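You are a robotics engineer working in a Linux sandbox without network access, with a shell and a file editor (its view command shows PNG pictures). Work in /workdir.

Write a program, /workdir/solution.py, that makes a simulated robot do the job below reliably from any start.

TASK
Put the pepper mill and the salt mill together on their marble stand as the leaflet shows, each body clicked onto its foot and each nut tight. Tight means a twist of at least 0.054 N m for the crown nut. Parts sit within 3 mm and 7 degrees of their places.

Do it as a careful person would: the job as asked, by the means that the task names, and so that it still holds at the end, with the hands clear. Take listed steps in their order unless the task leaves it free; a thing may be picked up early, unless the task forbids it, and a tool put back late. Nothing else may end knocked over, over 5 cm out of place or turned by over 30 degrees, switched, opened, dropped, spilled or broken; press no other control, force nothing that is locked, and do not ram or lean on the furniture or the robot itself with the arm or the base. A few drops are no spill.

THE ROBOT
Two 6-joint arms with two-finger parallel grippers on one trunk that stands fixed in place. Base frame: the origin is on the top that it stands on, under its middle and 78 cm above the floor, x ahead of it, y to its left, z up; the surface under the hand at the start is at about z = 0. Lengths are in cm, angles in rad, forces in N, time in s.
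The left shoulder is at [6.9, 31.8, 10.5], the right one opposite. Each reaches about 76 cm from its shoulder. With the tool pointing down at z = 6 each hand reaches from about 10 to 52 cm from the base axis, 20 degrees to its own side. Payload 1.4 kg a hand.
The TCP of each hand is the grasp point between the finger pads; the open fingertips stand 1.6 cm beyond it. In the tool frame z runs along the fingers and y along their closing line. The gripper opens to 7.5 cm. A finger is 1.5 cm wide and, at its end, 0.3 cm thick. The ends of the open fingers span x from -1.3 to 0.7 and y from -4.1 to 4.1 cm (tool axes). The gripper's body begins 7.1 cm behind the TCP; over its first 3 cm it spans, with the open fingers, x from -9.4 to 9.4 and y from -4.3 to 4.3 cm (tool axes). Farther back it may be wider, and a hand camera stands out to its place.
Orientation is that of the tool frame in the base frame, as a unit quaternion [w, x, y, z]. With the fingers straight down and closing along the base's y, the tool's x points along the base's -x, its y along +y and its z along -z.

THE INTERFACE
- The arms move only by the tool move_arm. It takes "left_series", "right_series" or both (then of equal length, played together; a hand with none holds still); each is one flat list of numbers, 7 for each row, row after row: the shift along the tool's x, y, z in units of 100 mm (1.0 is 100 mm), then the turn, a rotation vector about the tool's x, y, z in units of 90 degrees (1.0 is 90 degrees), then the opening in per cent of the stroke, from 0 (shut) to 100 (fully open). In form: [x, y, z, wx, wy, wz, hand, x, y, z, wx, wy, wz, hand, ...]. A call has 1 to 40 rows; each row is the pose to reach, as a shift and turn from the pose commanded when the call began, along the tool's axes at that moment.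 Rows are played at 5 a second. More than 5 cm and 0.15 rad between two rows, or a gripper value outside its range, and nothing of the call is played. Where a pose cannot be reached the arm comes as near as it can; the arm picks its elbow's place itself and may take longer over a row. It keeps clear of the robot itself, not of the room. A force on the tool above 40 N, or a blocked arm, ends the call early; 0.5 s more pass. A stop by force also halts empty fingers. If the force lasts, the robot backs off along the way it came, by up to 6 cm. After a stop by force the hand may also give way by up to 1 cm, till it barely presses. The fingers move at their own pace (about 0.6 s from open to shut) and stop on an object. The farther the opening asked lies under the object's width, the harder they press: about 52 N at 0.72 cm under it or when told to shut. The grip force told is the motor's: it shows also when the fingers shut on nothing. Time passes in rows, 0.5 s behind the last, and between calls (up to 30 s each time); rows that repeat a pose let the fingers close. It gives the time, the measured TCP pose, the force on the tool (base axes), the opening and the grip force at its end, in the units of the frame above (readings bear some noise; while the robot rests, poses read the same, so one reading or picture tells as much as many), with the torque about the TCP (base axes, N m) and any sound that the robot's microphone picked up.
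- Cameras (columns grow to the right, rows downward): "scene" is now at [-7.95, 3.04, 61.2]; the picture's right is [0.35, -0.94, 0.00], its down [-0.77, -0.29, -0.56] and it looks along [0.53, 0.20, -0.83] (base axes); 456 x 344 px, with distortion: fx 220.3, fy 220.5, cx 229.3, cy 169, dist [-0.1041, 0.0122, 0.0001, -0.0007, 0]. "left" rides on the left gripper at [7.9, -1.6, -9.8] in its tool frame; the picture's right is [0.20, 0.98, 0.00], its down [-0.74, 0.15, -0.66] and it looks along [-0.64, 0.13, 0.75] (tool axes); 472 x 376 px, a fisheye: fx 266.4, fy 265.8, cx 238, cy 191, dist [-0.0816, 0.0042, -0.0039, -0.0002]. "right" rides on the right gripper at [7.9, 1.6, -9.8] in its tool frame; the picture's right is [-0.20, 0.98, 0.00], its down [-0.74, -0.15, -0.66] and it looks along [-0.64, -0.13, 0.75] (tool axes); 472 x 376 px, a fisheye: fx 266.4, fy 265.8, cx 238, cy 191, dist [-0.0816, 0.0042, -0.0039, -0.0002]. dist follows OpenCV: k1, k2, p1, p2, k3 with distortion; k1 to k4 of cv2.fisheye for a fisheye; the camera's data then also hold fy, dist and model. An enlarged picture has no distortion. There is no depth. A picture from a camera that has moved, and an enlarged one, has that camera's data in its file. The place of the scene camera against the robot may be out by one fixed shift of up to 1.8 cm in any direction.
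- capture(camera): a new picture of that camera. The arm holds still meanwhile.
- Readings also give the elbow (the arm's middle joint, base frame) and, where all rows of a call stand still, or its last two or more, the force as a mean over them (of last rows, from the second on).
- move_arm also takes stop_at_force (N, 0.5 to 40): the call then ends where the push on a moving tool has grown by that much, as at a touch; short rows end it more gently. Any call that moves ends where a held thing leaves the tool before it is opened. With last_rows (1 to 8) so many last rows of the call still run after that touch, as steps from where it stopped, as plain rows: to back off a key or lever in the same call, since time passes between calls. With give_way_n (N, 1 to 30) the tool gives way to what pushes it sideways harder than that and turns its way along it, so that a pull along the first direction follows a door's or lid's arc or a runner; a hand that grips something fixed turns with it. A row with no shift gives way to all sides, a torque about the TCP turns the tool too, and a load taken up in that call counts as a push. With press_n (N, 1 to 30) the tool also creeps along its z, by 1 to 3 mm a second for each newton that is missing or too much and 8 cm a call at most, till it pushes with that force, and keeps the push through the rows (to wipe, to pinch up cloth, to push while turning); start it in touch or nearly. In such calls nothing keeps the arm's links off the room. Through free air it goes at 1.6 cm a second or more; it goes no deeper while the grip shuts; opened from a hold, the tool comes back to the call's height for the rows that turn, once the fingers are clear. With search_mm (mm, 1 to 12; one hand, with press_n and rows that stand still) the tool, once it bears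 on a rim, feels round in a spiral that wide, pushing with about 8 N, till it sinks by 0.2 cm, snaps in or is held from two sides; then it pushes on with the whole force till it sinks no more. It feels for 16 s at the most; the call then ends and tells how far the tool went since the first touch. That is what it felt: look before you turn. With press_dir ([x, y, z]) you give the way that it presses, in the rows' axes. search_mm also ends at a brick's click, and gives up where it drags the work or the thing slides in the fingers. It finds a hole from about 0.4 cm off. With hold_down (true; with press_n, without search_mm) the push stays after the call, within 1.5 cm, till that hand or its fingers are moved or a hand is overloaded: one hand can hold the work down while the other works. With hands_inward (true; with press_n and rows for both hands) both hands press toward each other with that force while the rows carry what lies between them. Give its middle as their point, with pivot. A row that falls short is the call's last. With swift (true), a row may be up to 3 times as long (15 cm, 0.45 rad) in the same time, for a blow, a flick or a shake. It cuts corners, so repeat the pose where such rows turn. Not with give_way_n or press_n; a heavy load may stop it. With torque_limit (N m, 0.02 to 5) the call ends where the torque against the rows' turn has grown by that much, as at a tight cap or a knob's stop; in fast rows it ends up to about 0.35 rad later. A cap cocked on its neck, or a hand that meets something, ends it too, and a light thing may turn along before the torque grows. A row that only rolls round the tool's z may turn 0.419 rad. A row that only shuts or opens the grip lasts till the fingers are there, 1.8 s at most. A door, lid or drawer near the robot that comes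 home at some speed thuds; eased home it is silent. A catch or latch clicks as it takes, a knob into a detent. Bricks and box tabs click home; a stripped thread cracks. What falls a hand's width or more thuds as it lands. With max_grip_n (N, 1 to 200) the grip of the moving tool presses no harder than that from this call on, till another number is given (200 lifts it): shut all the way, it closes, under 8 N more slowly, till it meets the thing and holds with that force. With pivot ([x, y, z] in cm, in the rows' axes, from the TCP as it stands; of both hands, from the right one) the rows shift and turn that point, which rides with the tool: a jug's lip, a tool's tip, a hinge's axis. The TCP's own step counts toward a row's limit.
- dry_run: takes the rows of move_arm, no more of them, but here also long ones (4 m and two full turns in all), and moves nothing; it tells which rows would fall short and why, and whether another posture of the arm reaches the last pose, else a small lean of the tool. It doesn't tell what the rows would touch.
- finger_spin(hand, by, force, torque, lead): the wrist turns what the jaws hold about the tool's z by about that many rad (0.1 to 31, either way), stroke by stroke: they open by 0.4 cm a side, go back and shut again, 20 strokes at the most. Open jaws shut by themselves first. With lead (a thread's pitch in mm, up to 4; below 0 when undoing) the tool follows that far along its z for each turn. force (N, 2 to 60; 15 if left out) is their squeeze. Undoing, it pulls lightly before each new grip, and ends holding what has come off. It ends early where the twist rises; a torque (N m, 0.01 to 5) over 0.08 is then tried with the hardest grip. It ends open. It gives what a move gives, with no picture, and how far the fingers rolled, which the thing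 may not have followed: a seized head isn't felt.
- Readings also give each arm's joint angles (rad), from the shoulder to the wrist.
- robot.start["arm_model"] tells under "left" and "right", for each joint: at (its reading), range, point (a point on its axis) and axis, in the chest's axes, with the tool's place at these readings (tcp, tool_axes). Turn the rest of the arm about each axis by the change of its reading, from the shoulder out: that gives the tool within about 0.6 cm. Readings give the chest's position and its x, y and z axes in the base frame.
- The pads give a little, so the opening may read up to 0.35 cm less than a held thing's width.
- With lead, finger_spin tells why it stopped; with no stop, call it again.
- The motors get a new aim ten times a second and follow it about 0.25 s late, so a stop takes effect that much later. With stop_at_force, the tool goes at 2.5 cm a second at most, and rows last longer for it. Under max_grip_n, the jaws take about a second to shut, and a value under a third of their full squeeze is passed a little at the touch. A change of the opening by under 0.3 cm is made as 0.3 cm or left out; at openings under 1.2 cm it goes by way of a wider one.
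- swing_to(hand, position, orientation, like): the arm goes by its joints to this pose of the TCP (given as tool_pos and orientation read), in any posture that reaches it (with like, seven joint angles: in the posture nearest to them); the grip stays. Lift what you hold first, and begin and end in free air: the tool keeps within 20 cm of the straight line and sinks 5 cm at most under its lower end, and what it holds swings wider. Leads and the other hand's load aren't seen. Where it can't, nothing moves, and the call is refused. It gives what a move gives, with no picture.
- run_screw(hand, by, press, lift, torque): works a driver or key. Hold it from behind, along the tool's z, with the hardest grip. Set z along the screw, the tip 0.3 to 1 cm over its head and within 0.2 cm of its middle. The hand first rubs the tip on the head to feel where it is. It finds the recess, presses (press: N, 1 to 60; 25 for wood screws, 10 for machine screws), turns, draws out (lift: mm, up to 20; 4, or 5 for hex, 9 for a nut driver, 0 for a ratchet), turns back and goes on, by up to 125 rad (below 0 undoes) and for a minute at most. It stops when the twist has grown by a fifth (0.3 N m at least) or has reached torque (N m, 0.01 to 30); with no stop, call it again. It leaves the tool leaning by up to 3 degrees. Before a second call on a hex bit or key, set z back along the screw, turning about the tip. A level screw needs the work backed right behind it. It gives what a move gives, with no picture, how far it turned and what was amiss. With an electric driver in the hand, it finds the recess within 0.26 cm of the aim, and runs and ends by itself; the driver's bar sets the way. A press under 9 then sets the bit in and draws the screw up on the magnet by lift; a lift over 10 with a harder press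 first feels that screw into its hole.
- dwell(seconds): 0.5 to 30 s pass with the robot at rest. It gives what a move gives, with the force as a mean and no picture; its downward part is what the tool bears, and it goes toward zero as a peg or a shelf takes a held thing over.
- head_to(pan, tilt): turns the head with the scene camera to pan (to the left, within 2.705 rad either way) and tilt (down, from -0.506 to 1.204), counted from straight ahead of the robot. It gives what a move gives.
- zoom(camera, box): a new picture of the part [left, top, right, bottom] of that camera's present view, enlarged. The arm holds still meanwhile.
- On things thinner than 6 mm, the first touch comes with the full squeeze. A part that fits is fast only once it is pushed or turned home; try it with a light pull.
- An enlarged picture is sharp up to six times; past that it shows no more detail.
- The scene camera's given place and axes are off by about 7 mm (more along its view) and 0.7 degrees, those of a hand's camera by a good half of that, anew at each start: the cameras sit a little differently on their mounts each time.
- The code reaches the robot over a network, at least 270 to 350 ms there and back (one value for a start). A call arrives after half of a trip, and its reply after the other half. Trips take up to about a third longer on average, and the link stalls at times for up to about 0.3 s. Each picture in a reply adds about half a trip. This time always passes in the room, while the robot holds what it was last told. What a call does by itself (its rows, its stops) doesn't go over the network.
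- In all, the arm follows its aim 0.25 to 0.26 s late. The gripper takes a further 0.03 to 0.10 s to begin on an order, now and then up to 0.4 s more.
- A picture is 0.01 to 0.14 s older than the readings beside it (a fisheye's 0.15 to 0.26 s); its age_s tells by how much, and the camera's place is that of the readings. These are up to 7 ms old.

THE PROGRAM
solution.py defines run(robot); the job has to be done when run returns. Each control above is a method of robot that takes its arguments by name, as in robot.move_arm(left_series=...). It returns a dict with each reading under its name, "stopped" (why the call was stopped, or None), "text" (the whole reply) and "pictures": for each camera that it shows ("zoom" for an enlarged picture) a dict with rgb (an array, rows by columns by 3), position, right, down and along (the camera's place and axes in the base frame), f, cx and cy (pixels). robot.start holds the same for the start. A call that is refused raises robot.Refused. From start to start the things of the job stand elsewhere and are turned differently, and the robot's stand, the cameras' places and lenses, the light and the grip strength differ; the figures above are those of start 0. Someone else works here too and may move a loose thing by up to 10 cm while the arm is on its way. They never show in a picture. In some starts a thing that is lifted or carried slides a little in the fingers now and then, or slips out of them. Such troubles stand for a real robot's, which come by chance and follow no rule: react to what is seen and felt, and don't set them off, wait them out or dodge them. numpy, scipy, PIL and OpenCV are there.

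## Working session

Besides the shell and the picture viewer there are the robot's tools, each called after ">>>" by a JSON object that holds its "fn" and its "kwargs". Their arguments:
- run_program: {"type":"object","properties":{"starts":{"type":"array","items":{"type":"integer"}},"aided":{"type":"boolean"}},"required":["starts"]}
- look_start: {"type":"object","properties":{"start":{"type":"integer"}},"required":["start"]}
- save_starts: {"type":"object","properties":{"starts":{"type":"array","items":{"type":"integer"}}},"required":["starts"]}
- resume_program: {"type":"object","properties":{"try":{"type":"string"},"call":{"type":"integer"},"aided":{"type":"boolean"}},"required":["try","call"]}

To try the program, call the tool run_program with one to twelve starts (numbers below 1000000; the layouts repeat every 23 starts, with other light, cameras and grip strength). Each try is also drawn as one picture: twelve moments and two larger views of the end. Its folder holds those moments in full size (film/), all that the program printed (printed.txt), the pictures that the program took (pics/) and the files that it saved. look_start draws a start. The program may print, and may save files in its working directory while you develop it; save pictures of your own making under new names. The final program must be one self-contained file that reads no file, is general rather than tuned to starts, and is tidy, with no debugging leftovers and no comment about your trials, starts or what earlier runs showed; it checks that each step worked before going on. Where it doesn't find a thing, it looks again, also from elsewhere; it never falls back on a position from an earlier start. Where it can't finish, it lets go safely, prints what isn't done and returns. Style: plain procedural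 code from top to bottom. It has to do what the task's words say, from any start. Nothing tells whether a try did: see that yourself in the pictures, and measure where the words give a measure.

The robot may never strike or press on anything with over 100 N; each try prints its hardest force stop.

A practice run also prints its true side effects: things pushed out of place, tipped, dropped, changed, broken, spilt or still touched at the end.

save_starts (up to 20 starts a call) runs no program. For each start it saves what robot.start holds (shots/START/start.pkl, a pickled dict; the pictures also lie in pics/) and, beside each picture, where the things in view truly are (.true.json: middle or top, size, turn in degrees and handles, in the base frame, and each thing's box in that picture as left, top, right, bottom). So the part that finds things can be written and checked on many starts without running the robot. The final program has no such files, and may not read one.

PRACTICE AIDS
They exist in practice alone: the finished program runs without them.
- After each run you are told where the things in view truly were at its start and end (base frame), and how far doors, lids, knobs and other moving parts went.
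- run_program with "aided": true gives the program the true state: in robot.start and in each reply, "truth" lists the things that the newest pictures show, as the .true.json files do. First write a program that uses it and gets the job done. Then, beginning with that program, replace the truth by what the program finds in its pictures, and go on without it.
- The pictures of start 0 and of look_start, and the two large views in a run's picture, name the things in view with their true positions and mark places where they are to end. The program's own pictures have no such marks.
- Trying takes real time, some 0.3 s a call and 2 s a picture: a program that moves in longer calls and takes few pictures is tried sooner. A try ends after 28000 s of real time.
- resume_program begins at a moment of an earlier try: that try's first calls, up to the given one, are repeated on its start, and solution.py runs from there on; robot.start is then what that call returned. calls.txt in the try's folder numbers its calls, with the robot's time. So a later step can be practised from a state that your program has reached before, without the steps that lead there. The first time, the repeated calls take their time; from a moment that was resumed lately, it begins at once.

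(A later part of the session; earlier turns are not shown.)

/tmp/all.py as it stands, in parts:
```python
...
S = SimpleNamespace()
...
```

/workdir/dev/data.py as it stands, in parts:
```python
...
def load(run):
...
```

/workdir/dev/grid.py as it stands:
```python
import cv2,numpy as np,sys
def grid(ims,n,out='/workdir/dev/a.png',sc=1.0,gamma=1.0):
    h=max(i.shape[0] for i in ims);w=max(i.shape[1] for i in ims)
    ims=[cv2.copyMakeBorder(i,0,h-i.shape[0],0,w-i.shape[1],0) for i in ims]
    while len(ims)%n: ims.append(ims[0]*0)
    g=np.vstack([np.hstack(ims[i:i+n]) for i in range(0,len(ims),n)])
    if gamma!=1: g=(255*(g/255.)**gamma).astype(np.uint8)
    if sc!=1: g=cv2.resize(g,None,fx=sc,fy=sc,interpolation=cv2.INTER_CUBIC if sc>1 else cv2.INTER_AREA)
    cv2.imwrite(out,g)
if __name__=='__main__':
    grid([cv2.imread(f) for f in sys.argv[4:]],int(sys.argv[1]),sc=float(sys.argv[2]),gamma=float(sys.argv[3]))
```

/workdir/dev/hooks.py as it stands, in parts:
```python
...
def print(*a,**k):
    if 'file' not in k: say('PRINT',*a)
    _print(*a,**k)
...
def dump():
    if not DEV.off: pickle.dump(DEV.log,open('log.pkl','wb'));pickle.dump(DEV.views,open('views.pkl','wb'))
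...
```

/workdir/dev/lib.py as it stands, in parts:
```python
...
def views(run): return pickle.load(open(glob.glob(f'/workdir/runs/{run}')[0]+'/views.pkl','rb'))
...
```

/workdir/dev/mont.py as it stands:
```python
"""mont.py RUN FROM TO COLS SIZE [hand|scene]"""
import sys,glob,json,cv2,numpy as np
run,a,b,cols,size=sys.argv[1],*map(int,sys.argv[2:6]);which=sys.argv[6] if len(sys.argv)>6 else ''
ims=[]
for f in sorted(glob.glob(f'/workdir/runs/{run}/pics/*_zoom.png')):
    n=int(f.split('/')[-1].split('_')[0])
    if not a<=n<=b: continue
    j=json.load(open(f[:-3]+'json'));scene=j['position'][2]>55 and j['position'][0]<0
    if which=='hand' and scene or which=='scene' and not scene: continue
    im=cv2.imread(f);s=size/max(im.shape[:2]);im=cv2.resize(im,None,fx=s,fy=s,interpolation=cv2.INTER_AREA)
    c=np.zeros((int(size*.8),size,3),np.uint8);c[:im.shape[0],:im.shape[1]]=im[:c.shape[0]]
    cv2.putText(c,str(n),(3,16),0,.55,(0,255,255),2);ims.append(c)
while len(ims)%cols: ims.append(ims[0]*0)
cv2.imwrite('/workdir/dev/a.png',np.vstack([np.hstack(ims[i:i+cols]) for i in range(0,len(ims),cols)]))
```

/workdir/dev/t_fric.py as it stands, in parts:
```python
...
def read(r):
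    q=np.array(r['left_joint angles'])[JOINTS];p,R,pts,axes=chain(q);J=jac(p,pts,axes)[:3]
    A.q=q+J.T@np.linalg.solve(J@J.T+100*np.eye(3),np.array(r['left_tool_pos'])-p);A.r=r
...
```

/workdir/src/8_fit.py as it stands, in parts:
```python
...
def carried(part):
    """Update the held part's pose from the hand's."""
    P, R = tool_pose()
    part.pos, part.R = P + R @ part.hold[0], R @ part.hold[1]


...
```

```bash
cd /workdir; cat src/6_moves.py; cat src/7_pick.py
```

```text
# ---------------------------------------------------------------- moving among the parts

def surface(part):
    """Points on a turned part, about 0.8 cm apart."""
    profile = PROFILE[part.kind]
    section = np.vstack([np.linspace(a, b, int(np.linalg.norm(b - a) / 0.8) + 1, endpoint=False)
                         for a, b in zip(profile, np.roll(profile, -1, 0))])
    return np.vstack([circle(part, r, h, int(8 * r) + 3) for r, h in section])


def obstacles(*but):
    top = S.stand.pos + box(np.linspace(-4.6, 4.6, 10), np.linspace(-9, 9, 19), [0]) @ S.stand.R.T
    return np.vstack([top] + [surface(t) for t in things() if not any(t is b for b in but)])


def slide_room(part):
    """A long part may slide down between the fingers without falling out of them."""
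    return 0.9 if height(part.kind) > 5 else 0.0


def clearance(poses, opening, cloud, held=None):
    """Least distance of the hand and what it holds from the cloud of points and from the board."""
    pieces = hand_pieces(opening)
    if held is not None:
        inside, ends = thing(held.kind, *held.hold), (-slide_room(held), height(held.kind))
        pieces.append(np.vstack([circle(inside, radius(held.kind), h, 10) for h in ends]))
    rear, pieces, gap = np.vstack(pieces[4:]), [half_spaces(piece) for piece in pieces], np.inf
    for P, R in poses:
        X = (cloud[flat_distance(cloud, P) < 20] - P) @ R
        gap = min([gap, (rear @ R[2]).min() + P[2] - board_z()]
                  + [(X @ planes[:, :3].T + planes[:, 3]).max(1).min(initial=np.inf) for planes in pieces])
    return gap


def raised(P, R, z):
    """The pose lifted to at least z, and leaning outward as far as the arm needs to reach it."""
    if z <= P[2]:
        return P, R
    P, turn = np.r_[P[:2], z], rotvec(tool_axes(bearing(P), 54 * DEG) @ R.T)
    for share in np.linspace(0, 1, 11):
        if joint_room(posture_for(P, rot(turn * share) @ R)) > 0.04:
            return P, rot(turn * share) @ R
    raise Trouble('a pose is out of reach')


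def travel(P, R, opening=None):
    """Go up, across and down to a pose, at the lowest height that clears everything."""
    S.drift = np.zeros(3)
    ends, cloud, best = [S.q, reachable_posture(P, R)], obstacles(), (-np.inf, None)
    opening = S.opening if opening is None else opening
    width = S.width if S.held else max(opening, S.width)
    needed = min(1.8, clearance([tool_pose(q) for q in ends], width, cloud, S.held) - 0.1)
    for z in np.arange(min(tool_pose()[0][2], P[2]), 33, 1.5):
        try:
            rise, fall = ([q] + postures_along(q, [raised(*tool_pose(q), z)], 3.2) for q in ends)
        except Trouble:
            continue
        postures = rise[1:] + postures_between(rise[-1], fall[-1]) + fall[-2::-1]
        if min(map(joint_room, postures)) < -0.03:
            continue
        gap = clearance([tool_pose(q) for q in postures], width, cloud, S.held)
        best = max(best, (gap, postures), key=lambda b: b[0])
        if gap >= needed:
            break
    if best[0] < min(needed, 0.5):
        raise Trouble('there is no free way for the hand')
    play(aims_along(best[1]), [opening] * len(best[1]))


def shoulder_arc(about):
    """How the point `about` (tool frame) moves for each rad of the shoulder."""
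    P, R = chain(S.q)[:2]
    return jacobian(S.q, P + R @ about)[:3, 1]


def miss_below(goal, about):
    """By how much the shoulder's arc would carry the point `about` past the goal."""
    P, R = tool_pose()
    miss, arc = goal - P - R @ about, shoulder_arc(about)
    return (miss - arc * miss[2] / arc[2])[:2]


def trim(goal, about, tolerance):
    """Aim the shoulder's arc at the goal. The wrist is rocked less and less, which overcomes its friction."""
    bias = np.array([-.0035, -.002, 0])
    for _ in range(2):
        miss = miss_below(goal, about)
        P, R = chain(S.q)[:2]
        J, arc = jacobian(S.q, P + R @ about)[:, 3:], shoulder_arc(about)
        A = np.vstack([J[:2] - np.outer(arc[:2] / arc[2], J[2]), 2.5 * J[3:]])
        wrist = S.q[3:] + np.linalg.lstsq(A, np.r_[miss, 0, 0, 0], rcond=None)[0]
        play([np.r_[(S.q - DROOP)[:3], wrist + bias + swing_size * FRICTION[3:]]
              for swing_size in np.repeat([1.4, -1.3, 1.15, -1.0, 0.85, -0.6, 0], 2)[:-1]])
        if np.linalg.norm(miss_below(goal, about)) < tolerance:
            return
        bias += 0.5 * (wrist - S.q[3:])


def dip(depth, about):
    """Lower the hand by the shoulder alone; friction holds the other joints."""
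    turn, rest = -depth / shoulder_arc(about)[2], S.q - DROOP
    count = int(abs(depth) / 0.2) + 2
    play([rest + np.eye(6)[1] * (turn * u + np.sign(turn) * FRICTION[1]) for u in np.linspace(0, 1, count)])


def pushing(force, about):
    """The change of aim that makes the point `about` push with this force (N)."""
    P, R = chain(S.q)[:2]
    return jacobian(S.q, P + R @ about)[:3].T @ force / 100 / STIFFNESS


# ---------------------------------------------------------------- picking up

# Height of the fingertips on the part, its width there, opening to come with, squeeze (N), tilts (degrees).
GRIP = {
    'foot': SimpleNamespace(h=0.65, width=5.0, opening=6.8, force=35, tilts=(18, 24, 30)),
    'shaft': SimpleNamespace(h=7.0, width=0.6, opening=4.0, force=25, tilts=(35, 40)),
    'ring': SimpleNamespace(h=1.6, width=3.2, opening=5.0, force=35, tilts=(42, 39)),
    'spring': SimpleNamespace(h=1.6, width=1.16, opening=3.0, force=22, tilts=(36, 40)),
    'body': SimpleNamespace(h=3.4, width=4.5, opening=7.0, force=45, tilts=(32, 36)),
    'head': SimpleNamespace(h=0.8, width=5.05, opening=7.0, force=35, tilts=(25, 30)),
    'nut': SimpleNamespace(h=0.4, width=1.68, opening=3.4, force=25, tilts=(24, 28)),
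}
# With this tilt against its axis a fallen part can be taken straight to its mill.
LOW_TILT = 58 * DEG


def grip_point(part):
    """Where the fingertips go: to a part's axis, or a little under it if the part lies on its side."""
    grip = GRIP[part.kind]
    return on_axis(part, grip.h) - lying(part) * np.clip(grip.width / 3, 0.45, 0.8) * UP


def grasp_pose(part, heading, tilt):
    """The heading and the tilt count in the part's own frame."""
    R = part.R @ tool_axes(heading, tilt)
    return grip_point(part) - R @ TIP, R


def hover_pose(part, heading, tilt):
    """Just above the part, or just before a standing shaft."""
    P, R = grasp_pose(part, heading, tilt)
    if in_holder(part):
        return P + rot(UP * heading) @ [-3.5, 0, 2.5], R
    return P + UP * (radius(part.kind) + 2 if lying(part) else height(part.kind) - GRIP[part.kind].h + 1.3), R


def overhang(P, R):
    """How far the hand stands out over the surroundings, beyond the area of the parts."""
    return max(0, beyond_area(P + box((-9.5, 1.3), (-5.5, 5.5), [-7]) @ R.T).max() - 5)


def share_seen(eye, part, others):
    X = circle(part, radius(part.kind), 0.3, 12)
    return 1 - np.any([X[:, 0] > np.inf] + [hidden_by_turned(other, X, eye) for other in others], axis=0).mean()


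def heading_merit(mill, heading):
    """At a mill the hand should point outward, yet crosswise to the scene camera's view."""
    view = unit((seat(mill) - S.lens['scene'].pos) * [1, 1, 0])
    return 2 * min(abs(np.cross(view, rot(UP * heading)[:, 0])[2]), 0.8) - 0.8 * (heading - bearing(seat(mill))) ** 2


def ways_to_grip(part):
    """Headings and tilts, each with its drawback."""
    if lying(part):
        return ([(0, LOW_TILT, 0)] + [(0, tilt, 1.3) for tilt in np.arange(75, 126, 10) * DEG]
                + [(np.pi, tilt, 1.3) for tilt in np.arange(-105, -54, 10) * DEG])
    return [(bearing(part.pos) + turn, tilt * DEG, 0.3 * (abs(turn) + rank))
            for rank, tilt in enumerate(GRIP[part.kind].tilts) for turn in np.arange(-84, 85, 12) * DEG]


def plan_grasp(part, ways):
    """The heading and tilt with the most room and a free view."""
    cloud, plans = obstacles(part), []
    for heading, tilt, drawback in ways:
        hover, (P, R) = hover_pose(part, heading, tilt), grasp_pose(part, heading, tilt)
        poses = [hover, ((hover[0] + P) / 2, R), (P, R), (P + 3 * UP, R)]
        room = min(joint_room(posture_for(*pose)) for pose in poses)
        if room > 0.04:
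            gap = clearance(poses, GRIP[part.kind].opening, cloud)
            view = share_seen(hover[0] + R @ S.mount.pos, part, things(part))
            merit = min(gap, 2.2) + 5 * min(room, 0.2) + view - 0.3 * overhang(P, R) - drawback
            if in_holder(part):
                merit += max(heading_merit(part.mill, heading + k) for k in np.arange(-2, 3) * np.pi / 2)
            plans.append((merit - 10 * (gap < 0.2), heading, tilt))
    if not plans or max(plans)[0] < -5:
        raise Trouble(f'there is no room to grip {name(part)}')
    return max(plans)[1:]


def sight_loose(part, reach):
    """Measure a loose part afresh with the hand camera."""
    cam = look([part.pos, on_axis(part, height(part.kind))], radius(part.kind) + 0.5 + reach)
    if part.kind == 'shaft':
        both = [part, S.holders[part.mill]] if in_holder(part) else [part]
        marks = both if in_holder(part) else [thing('cone', part.pos, part.R)]
        shift = best_shift([cam], marks, things(part), reach, np.eye(3), 0.2)[0]
        for item in both:
            item.pos = item.pos + shift
        find_lean([cam], part, things(), 0.1 if lying(part) else 0.04)
        refine([cam], both, [slack([part], on_axis(part, 1), 0.05, [.02, .02, 0], part.R),
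                             slack(both, part.pos, [.2, .2, .1])], things())
    else:
        # A fallen spring's ragged outline does not tell its distance, so it is kept on the board.
        rise = np.array([1, 1, not (part.kind == 'spring' and lying(part))])
        snap([cam], part, things(), reach, depth=reach * rise[2] * (0.6 if part.kind in WOODEN else 0.25))
        refine([cam], [part], [slack([part], core(part), 0.3 * rise, 0.08 * lying(part) * UP)], things())
    if part.support < (0.65 if part.kind == 'shaft' else 0.4 if lying(part) else 0.58):
        raise Trouble(f'{name(part)} is not where it was')


def hold(part):
    """Note where the part now sits in the hand."""
    P, R = tool_pose()
    part.hold = (part.pos - P) @ R, R.T @ part.R


def off_middle(part):
    """How far a held part seems to be from the middle of the jaws."""
    return (part.hold[0] + GRIP[part.kind].h * part.hold[1][:, 2])[1]


def gripped(part):
    """Whether the jaws have stopped on the part; their pads give a little."""
    width = GRIP[part.kind].width
    return abs(S.width + 0.1 - width) < 0.2 + 0.18 * width


def off_grip(part):
    P, R = tool_pose()
    return grip_point(part) - P - R @ TIP


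def grasp(part, heading, tilt, sight):
    """Bring the open fingers round a part, guided by the function `sight`, and shut them."""
    for _ in range(3):
        sight(part, 0.6)
        if np.linalg.norm(off_grip(part)) < 0.45:
            break
        move(grasp_pose(part, heading, tilt))
    if np.linalg.norm(off_grip(part)) > 1:
        raise Trouble(f'the hand does not come to {name(part)}')
    if np.linalg.norm(miss_below(grip_point(part), TIP)) > 0.14:
        trim(grip_point(part), TIP, 0.14)
    if abs(off_grip(part)[2]) > 0.15:
        dip(-off_grip(part)[2], TIP)
    set_jaws(0, max_grip_n=GRIP[part.kind].force)
    if not gripped(part):
        raise Trouble(f'{name(part)} was not gripped')
    hold(part)
    part.hold[0][1] -= off_middle(part)
    S.held = part


def pick(part, ways):
    """Take a part from the board in one of these ways. Tells whether the hold is fit for putting it on its mill."""
    heading, tilt = plan_grasp(part, ways)
    travel(*hover_pose(part, heading, tilt), GRIP[part.kind].opening)
    sight_loose(part, 2.0)
    move(hover_pose(part, heading, tilt), grasp_pose(part, heading, tilt), step=1.5)
    grasp(part, heading, tilt, sight_loose)
    P, R = tool_pose()
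    part.home = part.pos, R, part.R[:, 2] if lying(part) else UP
    move((P + 3.5 * (UP if lying(part) else part.R[:, 2]), R), step=1.2)
    return 0 < tilt <= LOW_TILT
```

```bash
cd /workdir/dev; cat ev_watch.py; export OMP_NUM_THREADS=1; cat > sd.py <<'E'
from lib import *
D=[]
for f in sorted(glob.glob('/workdir/runs/0[23]*/views.pkl')):
    run=f.split('/')[-2]
    if int(run[:3])<22: continue
    V=pickle.load(open(f,'rb'));k=0
    for v in V:
        if v.fn=='watch' and v.key[1]=='spring':
            st=pickle.loads(v.pre)
            if st.get('held') is not None and st['held'].kind=='spring':
                v.run=run;D.append(v);k+=1
    print(run,k,sum(bool(v.truth) for v in D[len(D)-k:]),end=' | ')
pickle.dump(D,open('springs.pkl','wb'));print(len(D))
print([t for t in D[-1].truth if 'spring' in t['name'] or 'shaft' in t['name']])
E
time python3 sd.py
```

```text
"""ev_watch.py BATCH old|new|cal [kinds] : errors of watch against the truth; SET='code' patches lib"""
import lib,os,collections,time
from lib import *
from multiprocessing import Pool
exec(os.environ.get('SET',''),vars(lib))
mode=sys.argv[2];kinds=sys.argv[3].split(',') if len(sys.argv)>3 else list(GRIP)
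def one(d):
    run=os.path.basename(d);out=[];count=collections.Counter();V=views(run);lens=None
    if mode=='cal':
        vars(S).update(pickle.load(open(sorted(glob.glob(d+'/ck_*'))[0],'rb')));S.parts={};S.holders=[]
        raw=[v for v in V if v.fn=='look' and v.args[-1]=='scene' and v.n<40][-1].cams[0]
        lib.glide=lambda *a:0;lib.look=lambda *a:wake(raw);calibrate_scene();lens=S.lens['scene']
    for v in V:
        if v.fn!='watch' or v.key[1] not in kinds: continue
        count[v.key]+=1
        if count[v.key]>int(os.environ.get('MAXN',14)): continue
        vars(S).update(pickle.loads(v.post if mode=='old' else v.pre));p=S.parts[v.key]
        ts=np.r_[np.round((S.stand.pos[:2]-[39.5,30.2])/5)*5+[39.5,30.2],5.6]
        if lens: S.lens['scene']=lens
        if mode!='old':
            if p is S.held: carried(p)
            cams=[wake(c) for c in v.cams];cams[0].pos,cams[0].R=hand_camera_pose();cams[1].pos,cams[1].R=S.lens['scene'].pos.copy(),S.lens['scene'].R.copy()
            cams[1].blinds=blinds_for('scene')
            ok=locate(p,cams,v.reach)
        c=(on_axis(p,height(p.kind)/2)-S.stand.pos)@S.stand.R+ts
        tt=[t for t in v.truth if p.kind in t['name'] and 'size' in t and 'holder' not in t['name']]
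        if not tt: continue
        t=min(tt,key=lambda t:np.linalg.norm(c-t['centre']))
        out.append((p.kind,run[9:],v.n,c-t['centre'],lean(p)/DEG,t['tilt'],p.support,p.score,p is S.held,level_of(p)))
    return out
runs=[d for b in sys.argv[1].split(',') for d in sorted(glob.glob(f'/workdir/runs/{b}*')) if not d.endswith(('022_start15','022_start12')) and os.path.exists(d+'/views.pkl')]
t0=time.time()
with Pool(2) as P: R=sum(P.map(one,runs,1),[])
for k in kinds:
    r=[x for x in R if x[0]==k]
    if not r: continue
    bad=[x for x in r if np.linalg.norm(x[3])>.3 or abs(x[4]-x[5])>4.5];good=[x for x in r if not any(x is b for b in bad)]
    E=np.array([x[3] for x in good])
    print(k,len(r),'bad',len(bad),'mean',E.mean(0),'std',E.std(0),'support',np.percentile([x[6] for x in good],[0,5,25,50]),'score',np.percentile([x[7] for x in good],[0,5,25,50]))
    for x in bad[:int(os.environ.get('SHOW',12))]: print('    ',x[1],x[2],x[3],'lean',round(x[4]),x[5],'s',round(x[6],2),round(x[7],2),'held' if x[8] else '',round(x[9],1))
print(round(time.time()-t0))
022_start0 9 9 | 022_start10 10 10 | 022_start11 8 8 | 022_start12 10 10 | 022_start13 8 8 | 022_start15 0 0 | 022_start2 0 0 | 022_start21 0 0 | 022_start3 11 11 | 022_start4 0 0 | 022_start6 0 0 | 022_start8 8 8 | 023_start16 0 0 | 023_start19 0 0 | 023_start20 0 0 | 023_start23 0 0 | 023_start25 0 0 | 023_start26 0 0 | 023_start27 0 0 | 023_start28 0 0 | 023_start30 0 0 | 023_start31 0 0 | 023_start32 0 0 | 023_start34 0 0 | 024_start39 9 9 | 024_start42 8 8 | 024_start44 8 8 | 024_start46 43 43 | 024_start48 9 9 | 024_start49 10 10 | 024_start50 10 10 | 024_start51 8 8 | 024_start52 9 9 | 024_start54 8 8 | 025_start55 0 0 | 025_start57 0 0 | 025_start58 0 0 | 025_start59 0 0 | 025_start61 0 0 | 025_start62 0 0 |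 025_start65 0 0 | 025_start67 0 0 | 025_start71 0 0 | 026_start55 9 9 | 026_start57 8 8 | 026_start58 9 9 | 026_start59 9 9 | 026_start61 8 8 | 026_start62 9 9 | 026_start65 10 10 | 026_start67 8 8 | 026_start71 10 10 | 026_start72 9 9 | 026_start73 11 11 | 027_start54 0 0 | 027_start55 4 4 | 027_start57 4 4 | 027_start58 5 5 | 027_start59 0 0 | 027_start61 4 4 | 027_start62 4 4 | 027_start65 0 0 | 027_start67 0 0 | 027_start71 5 5 | 027_start72 4 4 | 027_start73 4 4 | 028_start54 5 5 | 028_start55 4 4 | 028_start57 4 4 | 028_start58 4 4 | 028_start59 5 5 | 028_start61 4 4 | 028_start62 10 10 | 028_start65 5 5 | 029_start54 4 4 | 029_start55 0 0 | 029_start57 5 5 | 029_start58 5 5 | 029_start59 5 5 | 029_start61 5 5 | 030_start55 5 5 | 030_start57 4 4 | 030_start59 4 4 | 030_start61 4 4 | 030_start62 5 5 | 030_start65 5 5 | 032_start104 10 10 | 032_start76 9 9 | 032_start81 10 10 | 032_start99 9 9 | 450
[{'name': 'silver cone shaft', 'centre': [34.5, 30.0, 11.8], 'size': [2.2, 2.2, 14.0], 'yaw': -90.0, 'tilt': 0, 'foot_top_z': [4.8, 18.8]}, {'name': 'mill spring', 'centre': [34.4, 30.0, 8.9], 'size': [1.2, 1.2, 2.8], 'yaw': 179.0, 'tilt': 0, 'foot_top_z': [7.5, 10.3]}, {'name': 'white cone shaft', 'centre': [34.5, 20.4, 11.8], 'size': [2.2, 2.2, 14.0], 'yaw': -90.0, 'tilt': 0, 'foot_top_z': [4.8, 18.8]}, {'name': 'mill spring', 'centre': [34.5, 20.5, 10.3], 'size': [1.2, 1.2, 2.8], 'yaw': 158.0, 'tilt': 1, 'foot_top_z': [8.9, 11.7]}]
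real	0m3.415s
user	0m2.234s
sys	0m0.806s
```

```bash
cd /workdir/dev; export OMP_NUM_THREADS=1; sed -n 1074,1082p <(cat ../src/*.py); python3 - <<'E'
s=open('ev_spr.py').read()
s=s.replace("p=S.parts[v.key];carried(p)","p=S.parts[v.key];carried(p)\n    if isinstance(S.holders,list): S.holders=dict(enumerate(S.holders))")
open('ev_spr.py','w').write(s)
E
timeout 560 python3 ev_spr.py
```

```text
def things(but=None):
    """Everything that stands on the board or the stand."""
    return [t for t in [*S.parts.values(), *S.holders.values()] if t is not but and t is not S.held]


def follow_stand():
    """If the stand is no longer where it was, find it again."""
386 bad 88 mean [-0.    0.01  0.03] std [0.08 0.06 0.09] support [0.56 0.57 0.6  0.7  0.81] score [0.16 0.18 0.19 0.23 0.25]
23 024_start44 244 True e0 [ 0.05  0.14 -0.04] e [-0.45  0.23  0.15] lean 3 3 true 3 sw 0 dh [ 0.19  0.   -0.33] s 0.73 0.23 L 12.6 0.3
24 024_start44 247 True e0 [-0.5   0.25  0.24] e [-0.3   0.15  0.23] lean 1 1 true 0 sw 0 dh [-0.05  0.01  0.09] s 0.77 0.19 L 3.3 0.5
25 024_start46 213 True e0 [ 0.02 -0.1  -0.06] e [ 0.41 -0.14 -0.35] lean 0 1 true 0 sw 1 dh [-0.34  0.02  0.49] s 0.68 0.22 L 14.6 0.8
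26 024_start46 217 True e0 [ 0.75 -0.07 -0.14] e [ 0.66 -0.23 -0.09] lean 1 4 true 9 sw 3 dh [ 0.06 -0.   -0.02] s 0.68 0.24 L 13.9 0.3
27 024_start46 221 True e0 [ 0.67 -0.29  0.01] e [ 0.61 -0.24 -0.02] lean 1 2 true 11 sw 1 dh [ 0.09 -0.03 -0.03] s 0.68 0.24 L 14.0 0.3
28 024_start46 224 True e0 [ 0.54 -0.32 -0.37] e [ 0.54 -0.3  -0.11] lean 3 4 true 10 sw 0 dh [-0.24  0.02 -0.11] s 0.68 0.28 L 12.8 0.3
29 024_start46 227 True e0 [ 0.5  -0.05 -0.39] e [ 0.44 -0.02 -0.48] lean 1 0 true 5 sw 1 dh [-0.04 -0.02  0.18] s 0.77 0.22 L 14.1 0.3
30 024_start46 230 True e0 [ 0.09  0.01 -0.55] e [ 0.3  -0.16 -0.29] lean 1 1 true 5 sw 0 dh [-0.1   0.01  0.12] s 0.64 0.2 L 14.3 0.3
31 024_start46 233 True e0 [ 0.29 -0.22 -0.3 ] e [ 0.41 -0.18 -0.39] lean 2 3 true 6 sw 1 dh [-0.04  0.03  0.22] s 0.6 0.21 L 14.1 0.3
32 024_start46 238 True e0 [ 0.46 -0.14 -0.38] e [ 0.47 -0.12 -0.42] lean 1 2 true 4 sw 1 dh [-0.04  0.07  0.04] s 0.56 0.21 L 13.8 0.3
33 024_start46 241 True e0 [ 0.41 -0.12 -0.48] e [ 0.38 -0.14 -0.39] lean 4 5 true 5 sw 1 dh [-0.29  0.01  0.11] s 0.67 0.22 L 12.7 0.3
34 024_start46 244 False e0 [ 0.23  0.07 -0.19] e [ 0.23  0.07 -0.19] lean 0 0 true 5 sw 0 dh [0. 0. 0.] s 0.53 0.21 L 3.4 0.5
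35 024_start46 259 True e0 [-0.04 -0.04 -0.1 ] e [ 0.36 -0.21 -0.1 ] lean 0 1 true 1 sw 0 dh [-0.22  0.05  0.2 ] s 0.8 0.28 L 14.7 0.8
36 024_start46 264 True e0 [ 0.62 -0.07 -0.08] e [ 0.4  -0.21 -0.02] lean 1 1 true 8 sw 0 dh [ 0.01  0.03 -0.17] s 0.56 0.17 L 13.9 0.3
37 024_start46 269 True e0 [ 0.38 -0.27 -0.07] e [ 0.51 -0.12 -0.13] lean 3 3 true 6 sw 0 dh [0.04 0.05 0.09] s 0.65 0.21 L 12.3 0.3
38 024_start46 272 True e0 [ 1.2  -0.29 -0.28] e [ 0.66 -0.26  0.  ] lean 5 5 true 6 sw 0 dh [ 0.08 -0.01 -0.45] s 0.6 0.11 L 5.7 0.5
39 024_start46 279 True e0 [ 0.53 -0.21  0.05] e [0.74 0.35 0.38] lean 0 1 true 10 sw 0 dh [ 0.17  0.01 -0.06] s 0.66 0.16 L 15.1 0.8
40 024_start46 283 True e0 [0.62 0.48 0.27] e [0.66 0.71 0.1 ] lean 0 1 true 9 sw 0 dh [-0.03  0.02  0.06] s 0.57 0.19 L 13.6 0.3
41 024_start46 288 True e0 [0.6  0.78 0.2 ] e [ 0.98  0.7  -0.02] lean 2 18 true 9 sw 17 dh [ 0.05 -0.01 -0.16] s 0.7 0.18 L 13.6 0.3
42 024_start46 293 True e0 [1.09 0.58 0.05] e [0.71 0.28 0.02] lean 1 0 true 8 sw -1 dh [ 0.31 -0.03 -0.34] s 0.57 0.14 L 13.9 0.3
43 024_start46 298 True e0 [ 0.97  0.07 -0.09] e [ 0.75 -0.01 -0.66] lean 1 0 true 8 sw -1 dh [ 0.1  -0.01 -0.22] s 0.66 0.2 L 13.0 0.3
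44 024_start46 302 True e0 [ 0.73  0.07 -0.63] e [ 0.59 -0.09 -0.45] lean 1 1 true 8 sw 0 dh [ 0.01  0.01 -0.01] s 0.71 0.2 L 13.8 0.3
45 024_start46 305 True e0 [ 0.59 -0.25 -0.44] e [ 0.63 -0.07 -0.09] lean 3 3 true 6 sw 0 dh [ 0.07 -0.03 -0.15] s 0.84 0.23 L 12.8 0.3
46 024_start46 308 True e0 [ 0.44 -0.13  0.06] e [ 0.22 -0.27 -0.32] lean 0 1 true 8 sw -1 dh [ 0.02 -0.02 -0.06] s 0.67 0.23 L 13.8 0.3
47 024_start46 311 False e0 [ 0.23 -0.24 -0.31] e [ 0.23 -0.24 -0.31] lean 1 1 true 7 sw 0 dh [0. 0. 0.] s 0.52 0.18 L 13.5 0.3
48 024_start46 315 False e0 [ 0.55  0.04 -0.21] e [ 0.55  0.04 -0.21] lean 0 0 true 1 sw 0 dh [0. 0. 0.] s 0.47 0.17 L 14.0 0.3
49 024_start46 320 True e0 [ 0.72  0.21 -0.21] e [ 0.9   0.12 -0.21] lean 1 1 true 0 sw 0 dh [-0.03 -0.01  0.05] s 0.76 0.17 L 14.1 0.3
50 024_start46 325 True e0 [ 0.9   1.03 -0.15] e [ 0.66  0.74 -0.01] lean 4 5 true 4 sw 1 dh [ 0.03 -0.   -0.04] s 0.57 0.15 L 12.5 0.3
51 024_start46 334 False e0 [ 0.05 -0.11  0.08] e [ 0.05 -0.11  0.08] lean 0 0 true 0 sw 0 dh [0. 0. 0.] s 0.47 0.19 L 14.7 0.8
52 024_start46 341 True e0 [0.53 0.56 0.06] e [ 0.49  0.76 -0.04] lean 1 1 true 8 sw 0 dh [ 0.07 -0.02 -0.13] s 0.7 0.17 L 13.8 0.3
53 024_start46 348 False e0 [1.24 0.54 0.19] e [1.24 0.54 0.19] lean 0 0 true 8 sw 0 dh [0. 0. 0.] s 0.41 0.14 L 14.0 0.3
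54 024_start46 380 True e0 [ 0.1  -0.13 -0.08] e [ 0.3   0.42 -0.09] lean 0 1 true 1 sw 1 dh [ 0.    0.01 -0.07] s 0.65 0.17 L 14.9 0.8
55 024_start46 384 True e0 [ 0.16  0.41 -0.  ] e [0.51 0.68 0.01] lean 0 1 true 1 sw 0 dh [-0.08  0.04  0.12] s 0.64 0.18 L 13.8 0.3
56 024_start46 388 True e0 [0.16 1.12 0.1 ] e [ 0.16  1.08 -0.11] lean 2 2 true 2 sw 0 dh [-0.03  0.01  0.13] s 0.61 0.19 L 13.7 0.3
57 024_start46 392 True e0 [ 0.08  1.05 -0.07] e [ 0.02  0.97 -0.14] lean 2 2 true 2 sw 0 dh [ 0.02 -0.03 -0.06] s 0.63 0.18 L 13.9 0.3
58 024_start46 395 True e0 [0.12 1.06 0.01] e [0.11 1.04 0.16] lean 2 2 true 2 sw 0 dh [-0.07  0.01  0.11] s 0.6 0.19 L 14.1 0.3
59 024_start46 398 True e0 [0.15 1.05 0.22] e [-0.02  1.14  0.36] lean 2 2 true 2 sw 0 dh [ 0.05 -0.01 -0.08] s 0.63 0.19 L 14.4 0.3
60 024_start46 401 True e0 [-0.12  1.07  0.51] e [-0.19  0.9   0.5 ] lean 5 5 true 4 sw 0 dh [-0.02  0.01 -0.01] s 0.58 0.18 L 12.6 0.3
61 024_start46 406 False e0 [-0.12  0.78  0.39] e [-0.12  0.78  0.39] lean 0 0 true 1 sw 0 dh [0. 0. 0.] s 0.49 0.23 L 3.5 0.5
62 024_start46 413 True e0 [ 0.1  -0.09 -0.06] e [ 1.17  0.06 -0.62] lean 0 10 true 1 sw 9 dh [-0.33  0.11  0.8 ] s 0.65 0.24 L 14.2 0.8
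63 024_start46 418 True e0 [ 0.31  0.7  -0.29] e [ 0.42  1.1  -0.08] lean 1 1 true 1 sw 0 dh [ 0.01 -0.    0.01] s 0.68 0.18 L 13.9 0.3
64 024_start46 422 True e0 [ 0.38  1.06 -0.14] e [ 0.43  1.08 -0.2 ] lean 0 1 true 3 sw 1 dh [-0.03  0.03  0.06] s 0.7 0.18 L 13.7 0.3
65 024_start46 425 True e0 [ 0.4   1.14 -0.09] e [0.24 1.08 0.05] lean 3 3 true 1 sw 0 dh [-0.05  0.02  0.05] s 0.64 0.2 L 12.7 0.3
67 024_start46 435 False e0 [ 0.12 -0.13 -0.02] e [ 0.12 -0.13 -0.02] lean 0 0 true 3 sw 0 dh [0. 0. 0.] s 0.46 0.22 L 15.0 0.8
85 024_start49 249 True e0 [ 0.09  0.07 -0.08] e [-0.1  -0.   -0.35] lean 4 4 true 4 sw 1 dh [ 0.03 -0.   -0.05] s 0.8 0.28 L 12.0 0.3
96 024_start50 281 True e0 [-0.07  0.13 -0.  ] e [-0.22 -0.09  0.3 ] lean 0 0 true 1 sw 0 dh [-0.32  0.    0.16] s 0.63 0.15 L 3.7 0.5
156 026_start59 256 True e0 [-0.2   0.03 -0.08] e [-0.31  0.13 -0.13] lean 1 26 true 1 sw -26 dh [-0.32  0.04  0.35] s 0.72 0.22 L 3.2 0.5
183 026_start65 262 True e0 [-0.24  0.02  0.22] e [-0.24 -0.    0.22] lean 0 0 true 7 sw 0 dh [-0.12 -0.    0.35] s 0.78 0.17 L 3.5 0.5
241 027_start62 441 True e0 [ 0.04  0.04 -0.11] e [ 0.2  -0.14 -0.28] lean 4 4 true 3 sw 0 dh [-0.06  0.01  0.16] s 0.77 0.25 L 12.1 0.3
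242 027_start62 444 True e0 [ 0.1   0.13 -0.17] e [ 0.25 -0.12 -0.06] lean 1 17 true 1 sw 17 dh [ 0.14 -0.   -0.18] s 0.9 0.23 L 3.5 0.5
246 027_start71 615 True e0 [-0.17  0.07  0.08] e [-0.63 -0.28 -0.23] lean 1 1 true 1 sw -1 dh [ 0.12 -0.01 -0.01] s 0.62 0.15 L 13.0 0.3
247 027_start71 620 True e0 [-0.52 -0.29 -0.23] e [-1.01 -0.55 -0.2 ] lean 3 4 true 2 sw -1 dh [ 0.13 -0.02 -0.21] s 0.56 0.16 L 13.0 0.3
273 028_start59 236 True e0 [ 0.07 -0.24 -0.04] e [0.17 0.02 0.04] lean 1 1 true 179 sw 0 dh [ 0.02 -0.01 -0.18] s 0.67 0.2 L 14.8 0.8
274 028_start59 242 True e0 [0.35 0.11 0.15] e [0.05 0.05 0.39] lean 0 19 true 178 sw 19 dh [ 0.04 -0.05 -0.76] s 0.73 0.17 L 14.3 0.3
275 028_start59 245 True e0 [-0.06  0.2   0.26] e [-0.06  0.06  0.22] lean 1 1 true 179 sw 0 dh [-0.15 -0.02 -0.07] s 0.76 0.17 L 14.3 0.3
276 028_start59 248 True e0 [0.01 0.11 0.22] e [-0.12  0.07  0.23] lean 3 3 true 176 sw 0 dh [ 0.    0.02 -0.02] s 0.64 0.19 L 12.4 0.3
277 028_start59 253 True e0 [-0.12  0.13  0.25] e [-0.3   0.17 -0.1 ] lean 1 26 true 178 sw -27 dh [-0.03  0.05  0.67] s 0.75 0.2 L 3.0 0.5
285 028_start62 213 True e0 [ 0.05  0.02 -0.09] e [ 0.12 -0.1  -0.09] lean 1 1 true 10 sw 0 dh [-0.04 -0.   -0.03] s 0.61 0.18 L 13.9 0.3
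286 028_start62 218 True e0 [ 0.25 -0.12 -0.05] e [ 0.17 -0.01 -0.2 ] lean 1 1 true 9 sw 0 dh [ 0.29 -0.01  0.15] s 0.61 0.21 L 13.6 0.3
287 028_start62 222 True e0 [-0.06 -0.04  0.24] e [ 0.1  -0.09  0.12] lean 0 27 true 17 sw 27 dh [ 0.3  -0.01 -0.06] s 0.87 0.2 L 14.1 0.3
288 028_start62 228 True e0 [ 0.15 -0.16  0.09] e [ 0.22 -0.01 -0.27] lean 1 0 true 9 sw 0 dh [0.14 0.03 0.13] s 0.68 0.21 L 13.4 0.3
289 028_start62 233 True e0 [-0.14  0.07  0.26] e [-0.06  0.07  0.08] lean 1 1 true 8 sw 0 dh [ 0.06 -0.02  0.06] s 0.78 0.25 L 14.0 0.3
290 028_start62 236 True e0 [-0.05  0.15 -0.01] e [-0.08  0.01 -0.21] lean 4 4 true 11 sw 0 dh [-0.04  0.01  0.09] s 0.84 0.25 L 12.1 0.3
297 029_start54 241 True e0 [ 0.01 -0.24 -0.23] e [0.   0.08 0.03] lean 1 0 true 179 sw 0 dh [-0.09 -0.06 -0.27] s 0.7 0.32 L 15.0 0.8
298 029_start54 245 True e0 [0.14 0.09 0.11] e [-0.08  0.07 -0.01] lean 1 1 true 180 sw 0 dh [ 0.11  0.03 -0.19] s 0.73 0.31 L 13.8 0.3
299 029_start54 248 True e0 [-0.11  0.13  0.04] e [-0.2   0.04 -0.38] lean 3 4 true 177 sw 0 dh [ 0.01 -0.03 -0.01] s 0.65 0.21 L 11.9 0.3
300 029_start54 251 True e0 [-0.09  0.15 -0.03] e [ 0.02 -0.02 -0.  ] lean 1 0 true 179 sw 0 dh [0.31 0.03 0.4 ] s 0.85 0.26 L 3.3 0.5
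301 029_start57 206 True e0 [ 0.13 -0.21  0.01] e [0.07 0.02 0.02] lean 1 1 true 179 sw 1 dh [ 0.2   0.01 -0.12] s 0.87 0.21 L 14.6 0.8
302 029_start57 211 True e0 [0.27 0.03 0.18] e [ 0.12  0.01 -0.08] lean 1 1 true 179 sw 1 dh [ 0.29 -0.01 -0.04] s 0.8 0.18 L 13.7 0.3
303 029_start57 214 True e0 [ 0.14  0.06 -0.12] e [ 0.01 -0.03  0.06] lean 0 1 true 179 sw 0 dh [-0.12 -0.05 -0.1 ] s 0.62 0.2 L 14.1 0.3
304 029_start57 219 True e0 [-0.08 -0.03  0.07] e [ 1.38 -0.68  0.41] lean 5 13 true 175 sw 9 dh [-1.35 -0.17  0.85] s 0.63 0.16 L 12.5 0.3
305 029_start57 222 True e0 [-0.14 -0.06  0.24] e [-0.05 -0.11  0.  ] lean 0 1 true 178 sw 0 dh [ 0.4  -0.01  0.07] s 0.56 0.21 L 3.3 0.5
309 029_start58 199 True e0 [ 0.03 -0.01  0.02] e [ 0.1  -0.13 -0.12] lean 4 12 true 5 sw 9 dh [-0.11 -0.05 -0.07] s 0.71 0.22 L 12.2 0.3
311 029_start59 219 True e0 [-0.01 -0.1  -0.15] e [-0.08  0.09  0.1 ] lean 1 1 true 179 sw 0 dh [-0.2  -0.03 -0.21] s 0.64 0.22 L 14.9 0.8
312 029_start59 223 True e0 [-0.01  0.01  0.38] e [-0.2   0.09  0.22] lean 0 0 true 178 sw 0 dh [ 0.25 -0.01 -0.17] s 0.71 0.25 L 13.7 0.3
313 029_start59 227 True e0 [-0.19  0.05  0.28] e [-0.19  0.05  0.26] lean 1 1 true 179 sw 0 dh [ 0.06 -0.02 -0.11] s 0.78 0.27 L 13.9 0.3
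314 029_start59 230 True e0 [-0.11  0.07  0.3 ] e [-0.48 -0.01  0.41] lean 3 8 true 176 sw -10 dh [-0.22 -0.12 -0.38] s 0.73 0.26 L 12.4 0.3
315 029_start59 233 True e0 [-0.25 -0.01  0.32] e [-0.35 -0.13  0.32] lean 1 1 true 177 sw 0 dh [0.08 0.   0.24] s 0.58 0.18 L 3.3 0.5
316 029_start61 210 True e0 [ 0.1  -0.12 -0.08] e [ 0.18  0.01 -0.12] lean 1 0 true 179 sw 0 dh [ 0.02 -0.01 -0.01] s 0.58 0.27 L 14.8 0.8
317 029_start61 214 True e0 [ 0.25 -0.11  0.01] e [-0.02  0.08  0.03] lean 0 1 true 178 sw 0 dh [ 0.23  0.02 -0.25] s 0.88 0.23 L 14.0 0.3
318 029_start61 218 True e0 [0.01 0.2  0.12] e [-0.    0.07  0.09] lean 1 0 true 179 sw 0 dh [-0.03  0.01  0.05] s 0.79 0.31 L 14.3 0.3
319 029_start61 221 True e0 [-0.05  0.07  0.06] e [-0.06  0.06 -0.05] lean 5 5 true 174 sw 0 dh [-0.03 -0.05  0.05] s 0.56 0.26 L 12.2 0.3
320 029_start61 224 True e0 [-0.05 -0.07 -0.08] e [-0.03 -0.05  0.09] lean 0 1 true 179 sw 1 dh [-0.01  0.02 -0.05] s 0.62 0.26 L 3.7 0.5
325 030_start55 143 True e0 [-0.   -0.07  0.03] e [-0.11 -0.02  0.12] lean 1 9 true 2 sw -9 dh [-0.3   0.04  0.17] s 0.92 0.25 L 3.4 0.5
341 030_start62 148 False e0 [-0.05  0.14  0.06] e [-0.05  0.14  0.06] lean 3 3 true 3 sw 0 dh [0. 0. 0.] s 0.53 0.23 L 12.3 0.3
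375 032_start81 253 True e0 [-0.08  0.08  0.13] e [-0.26 -0.02  0.33] lean 4 4 true 6 sw 0 dh [-0.06 -0.04 -0.3 ] s 0.56 0.19 L 12.4 0.3
376 032_start81 256 True e0 [-0.19  0.17  0.29] e [-0.18 -0.06  0.44] lean 0 0 true 1 sw 0 dh [-0.1   0.01  0.14] s 0.69 0.16 L 3.6 0.5
378 032_start99 223 False e0 [-0.02  0.16  0.07] e [-0.02  0.16  0.07] lean 1 1 true 0 sw 0 dh [0. 0. 0.] s 0.52 0.22 L 13.9 0.3
221
```

```bash
cd /workdir; cat runs/031_start76/printed.txt; ls runs/031_start76/pics/*_zoom.png | wc -l;  python3 dev/mont.py 031_start76 240 400 9 180
```

```text
the salt spring is not round the rod; trying again
the salt spring or its mill is not seen where it should be; trying again
the salt spring or its mill is not seen where it should be; trying again
a pose is out of reach; trying again
the salt mill is out of reach; trying again
the salt mill is out of reach; trying again
The twist on the pepper nut reads 0.22 N m.
The twist on the salt nut reads 0.12 N m.
Both mills are assembled.
316
```

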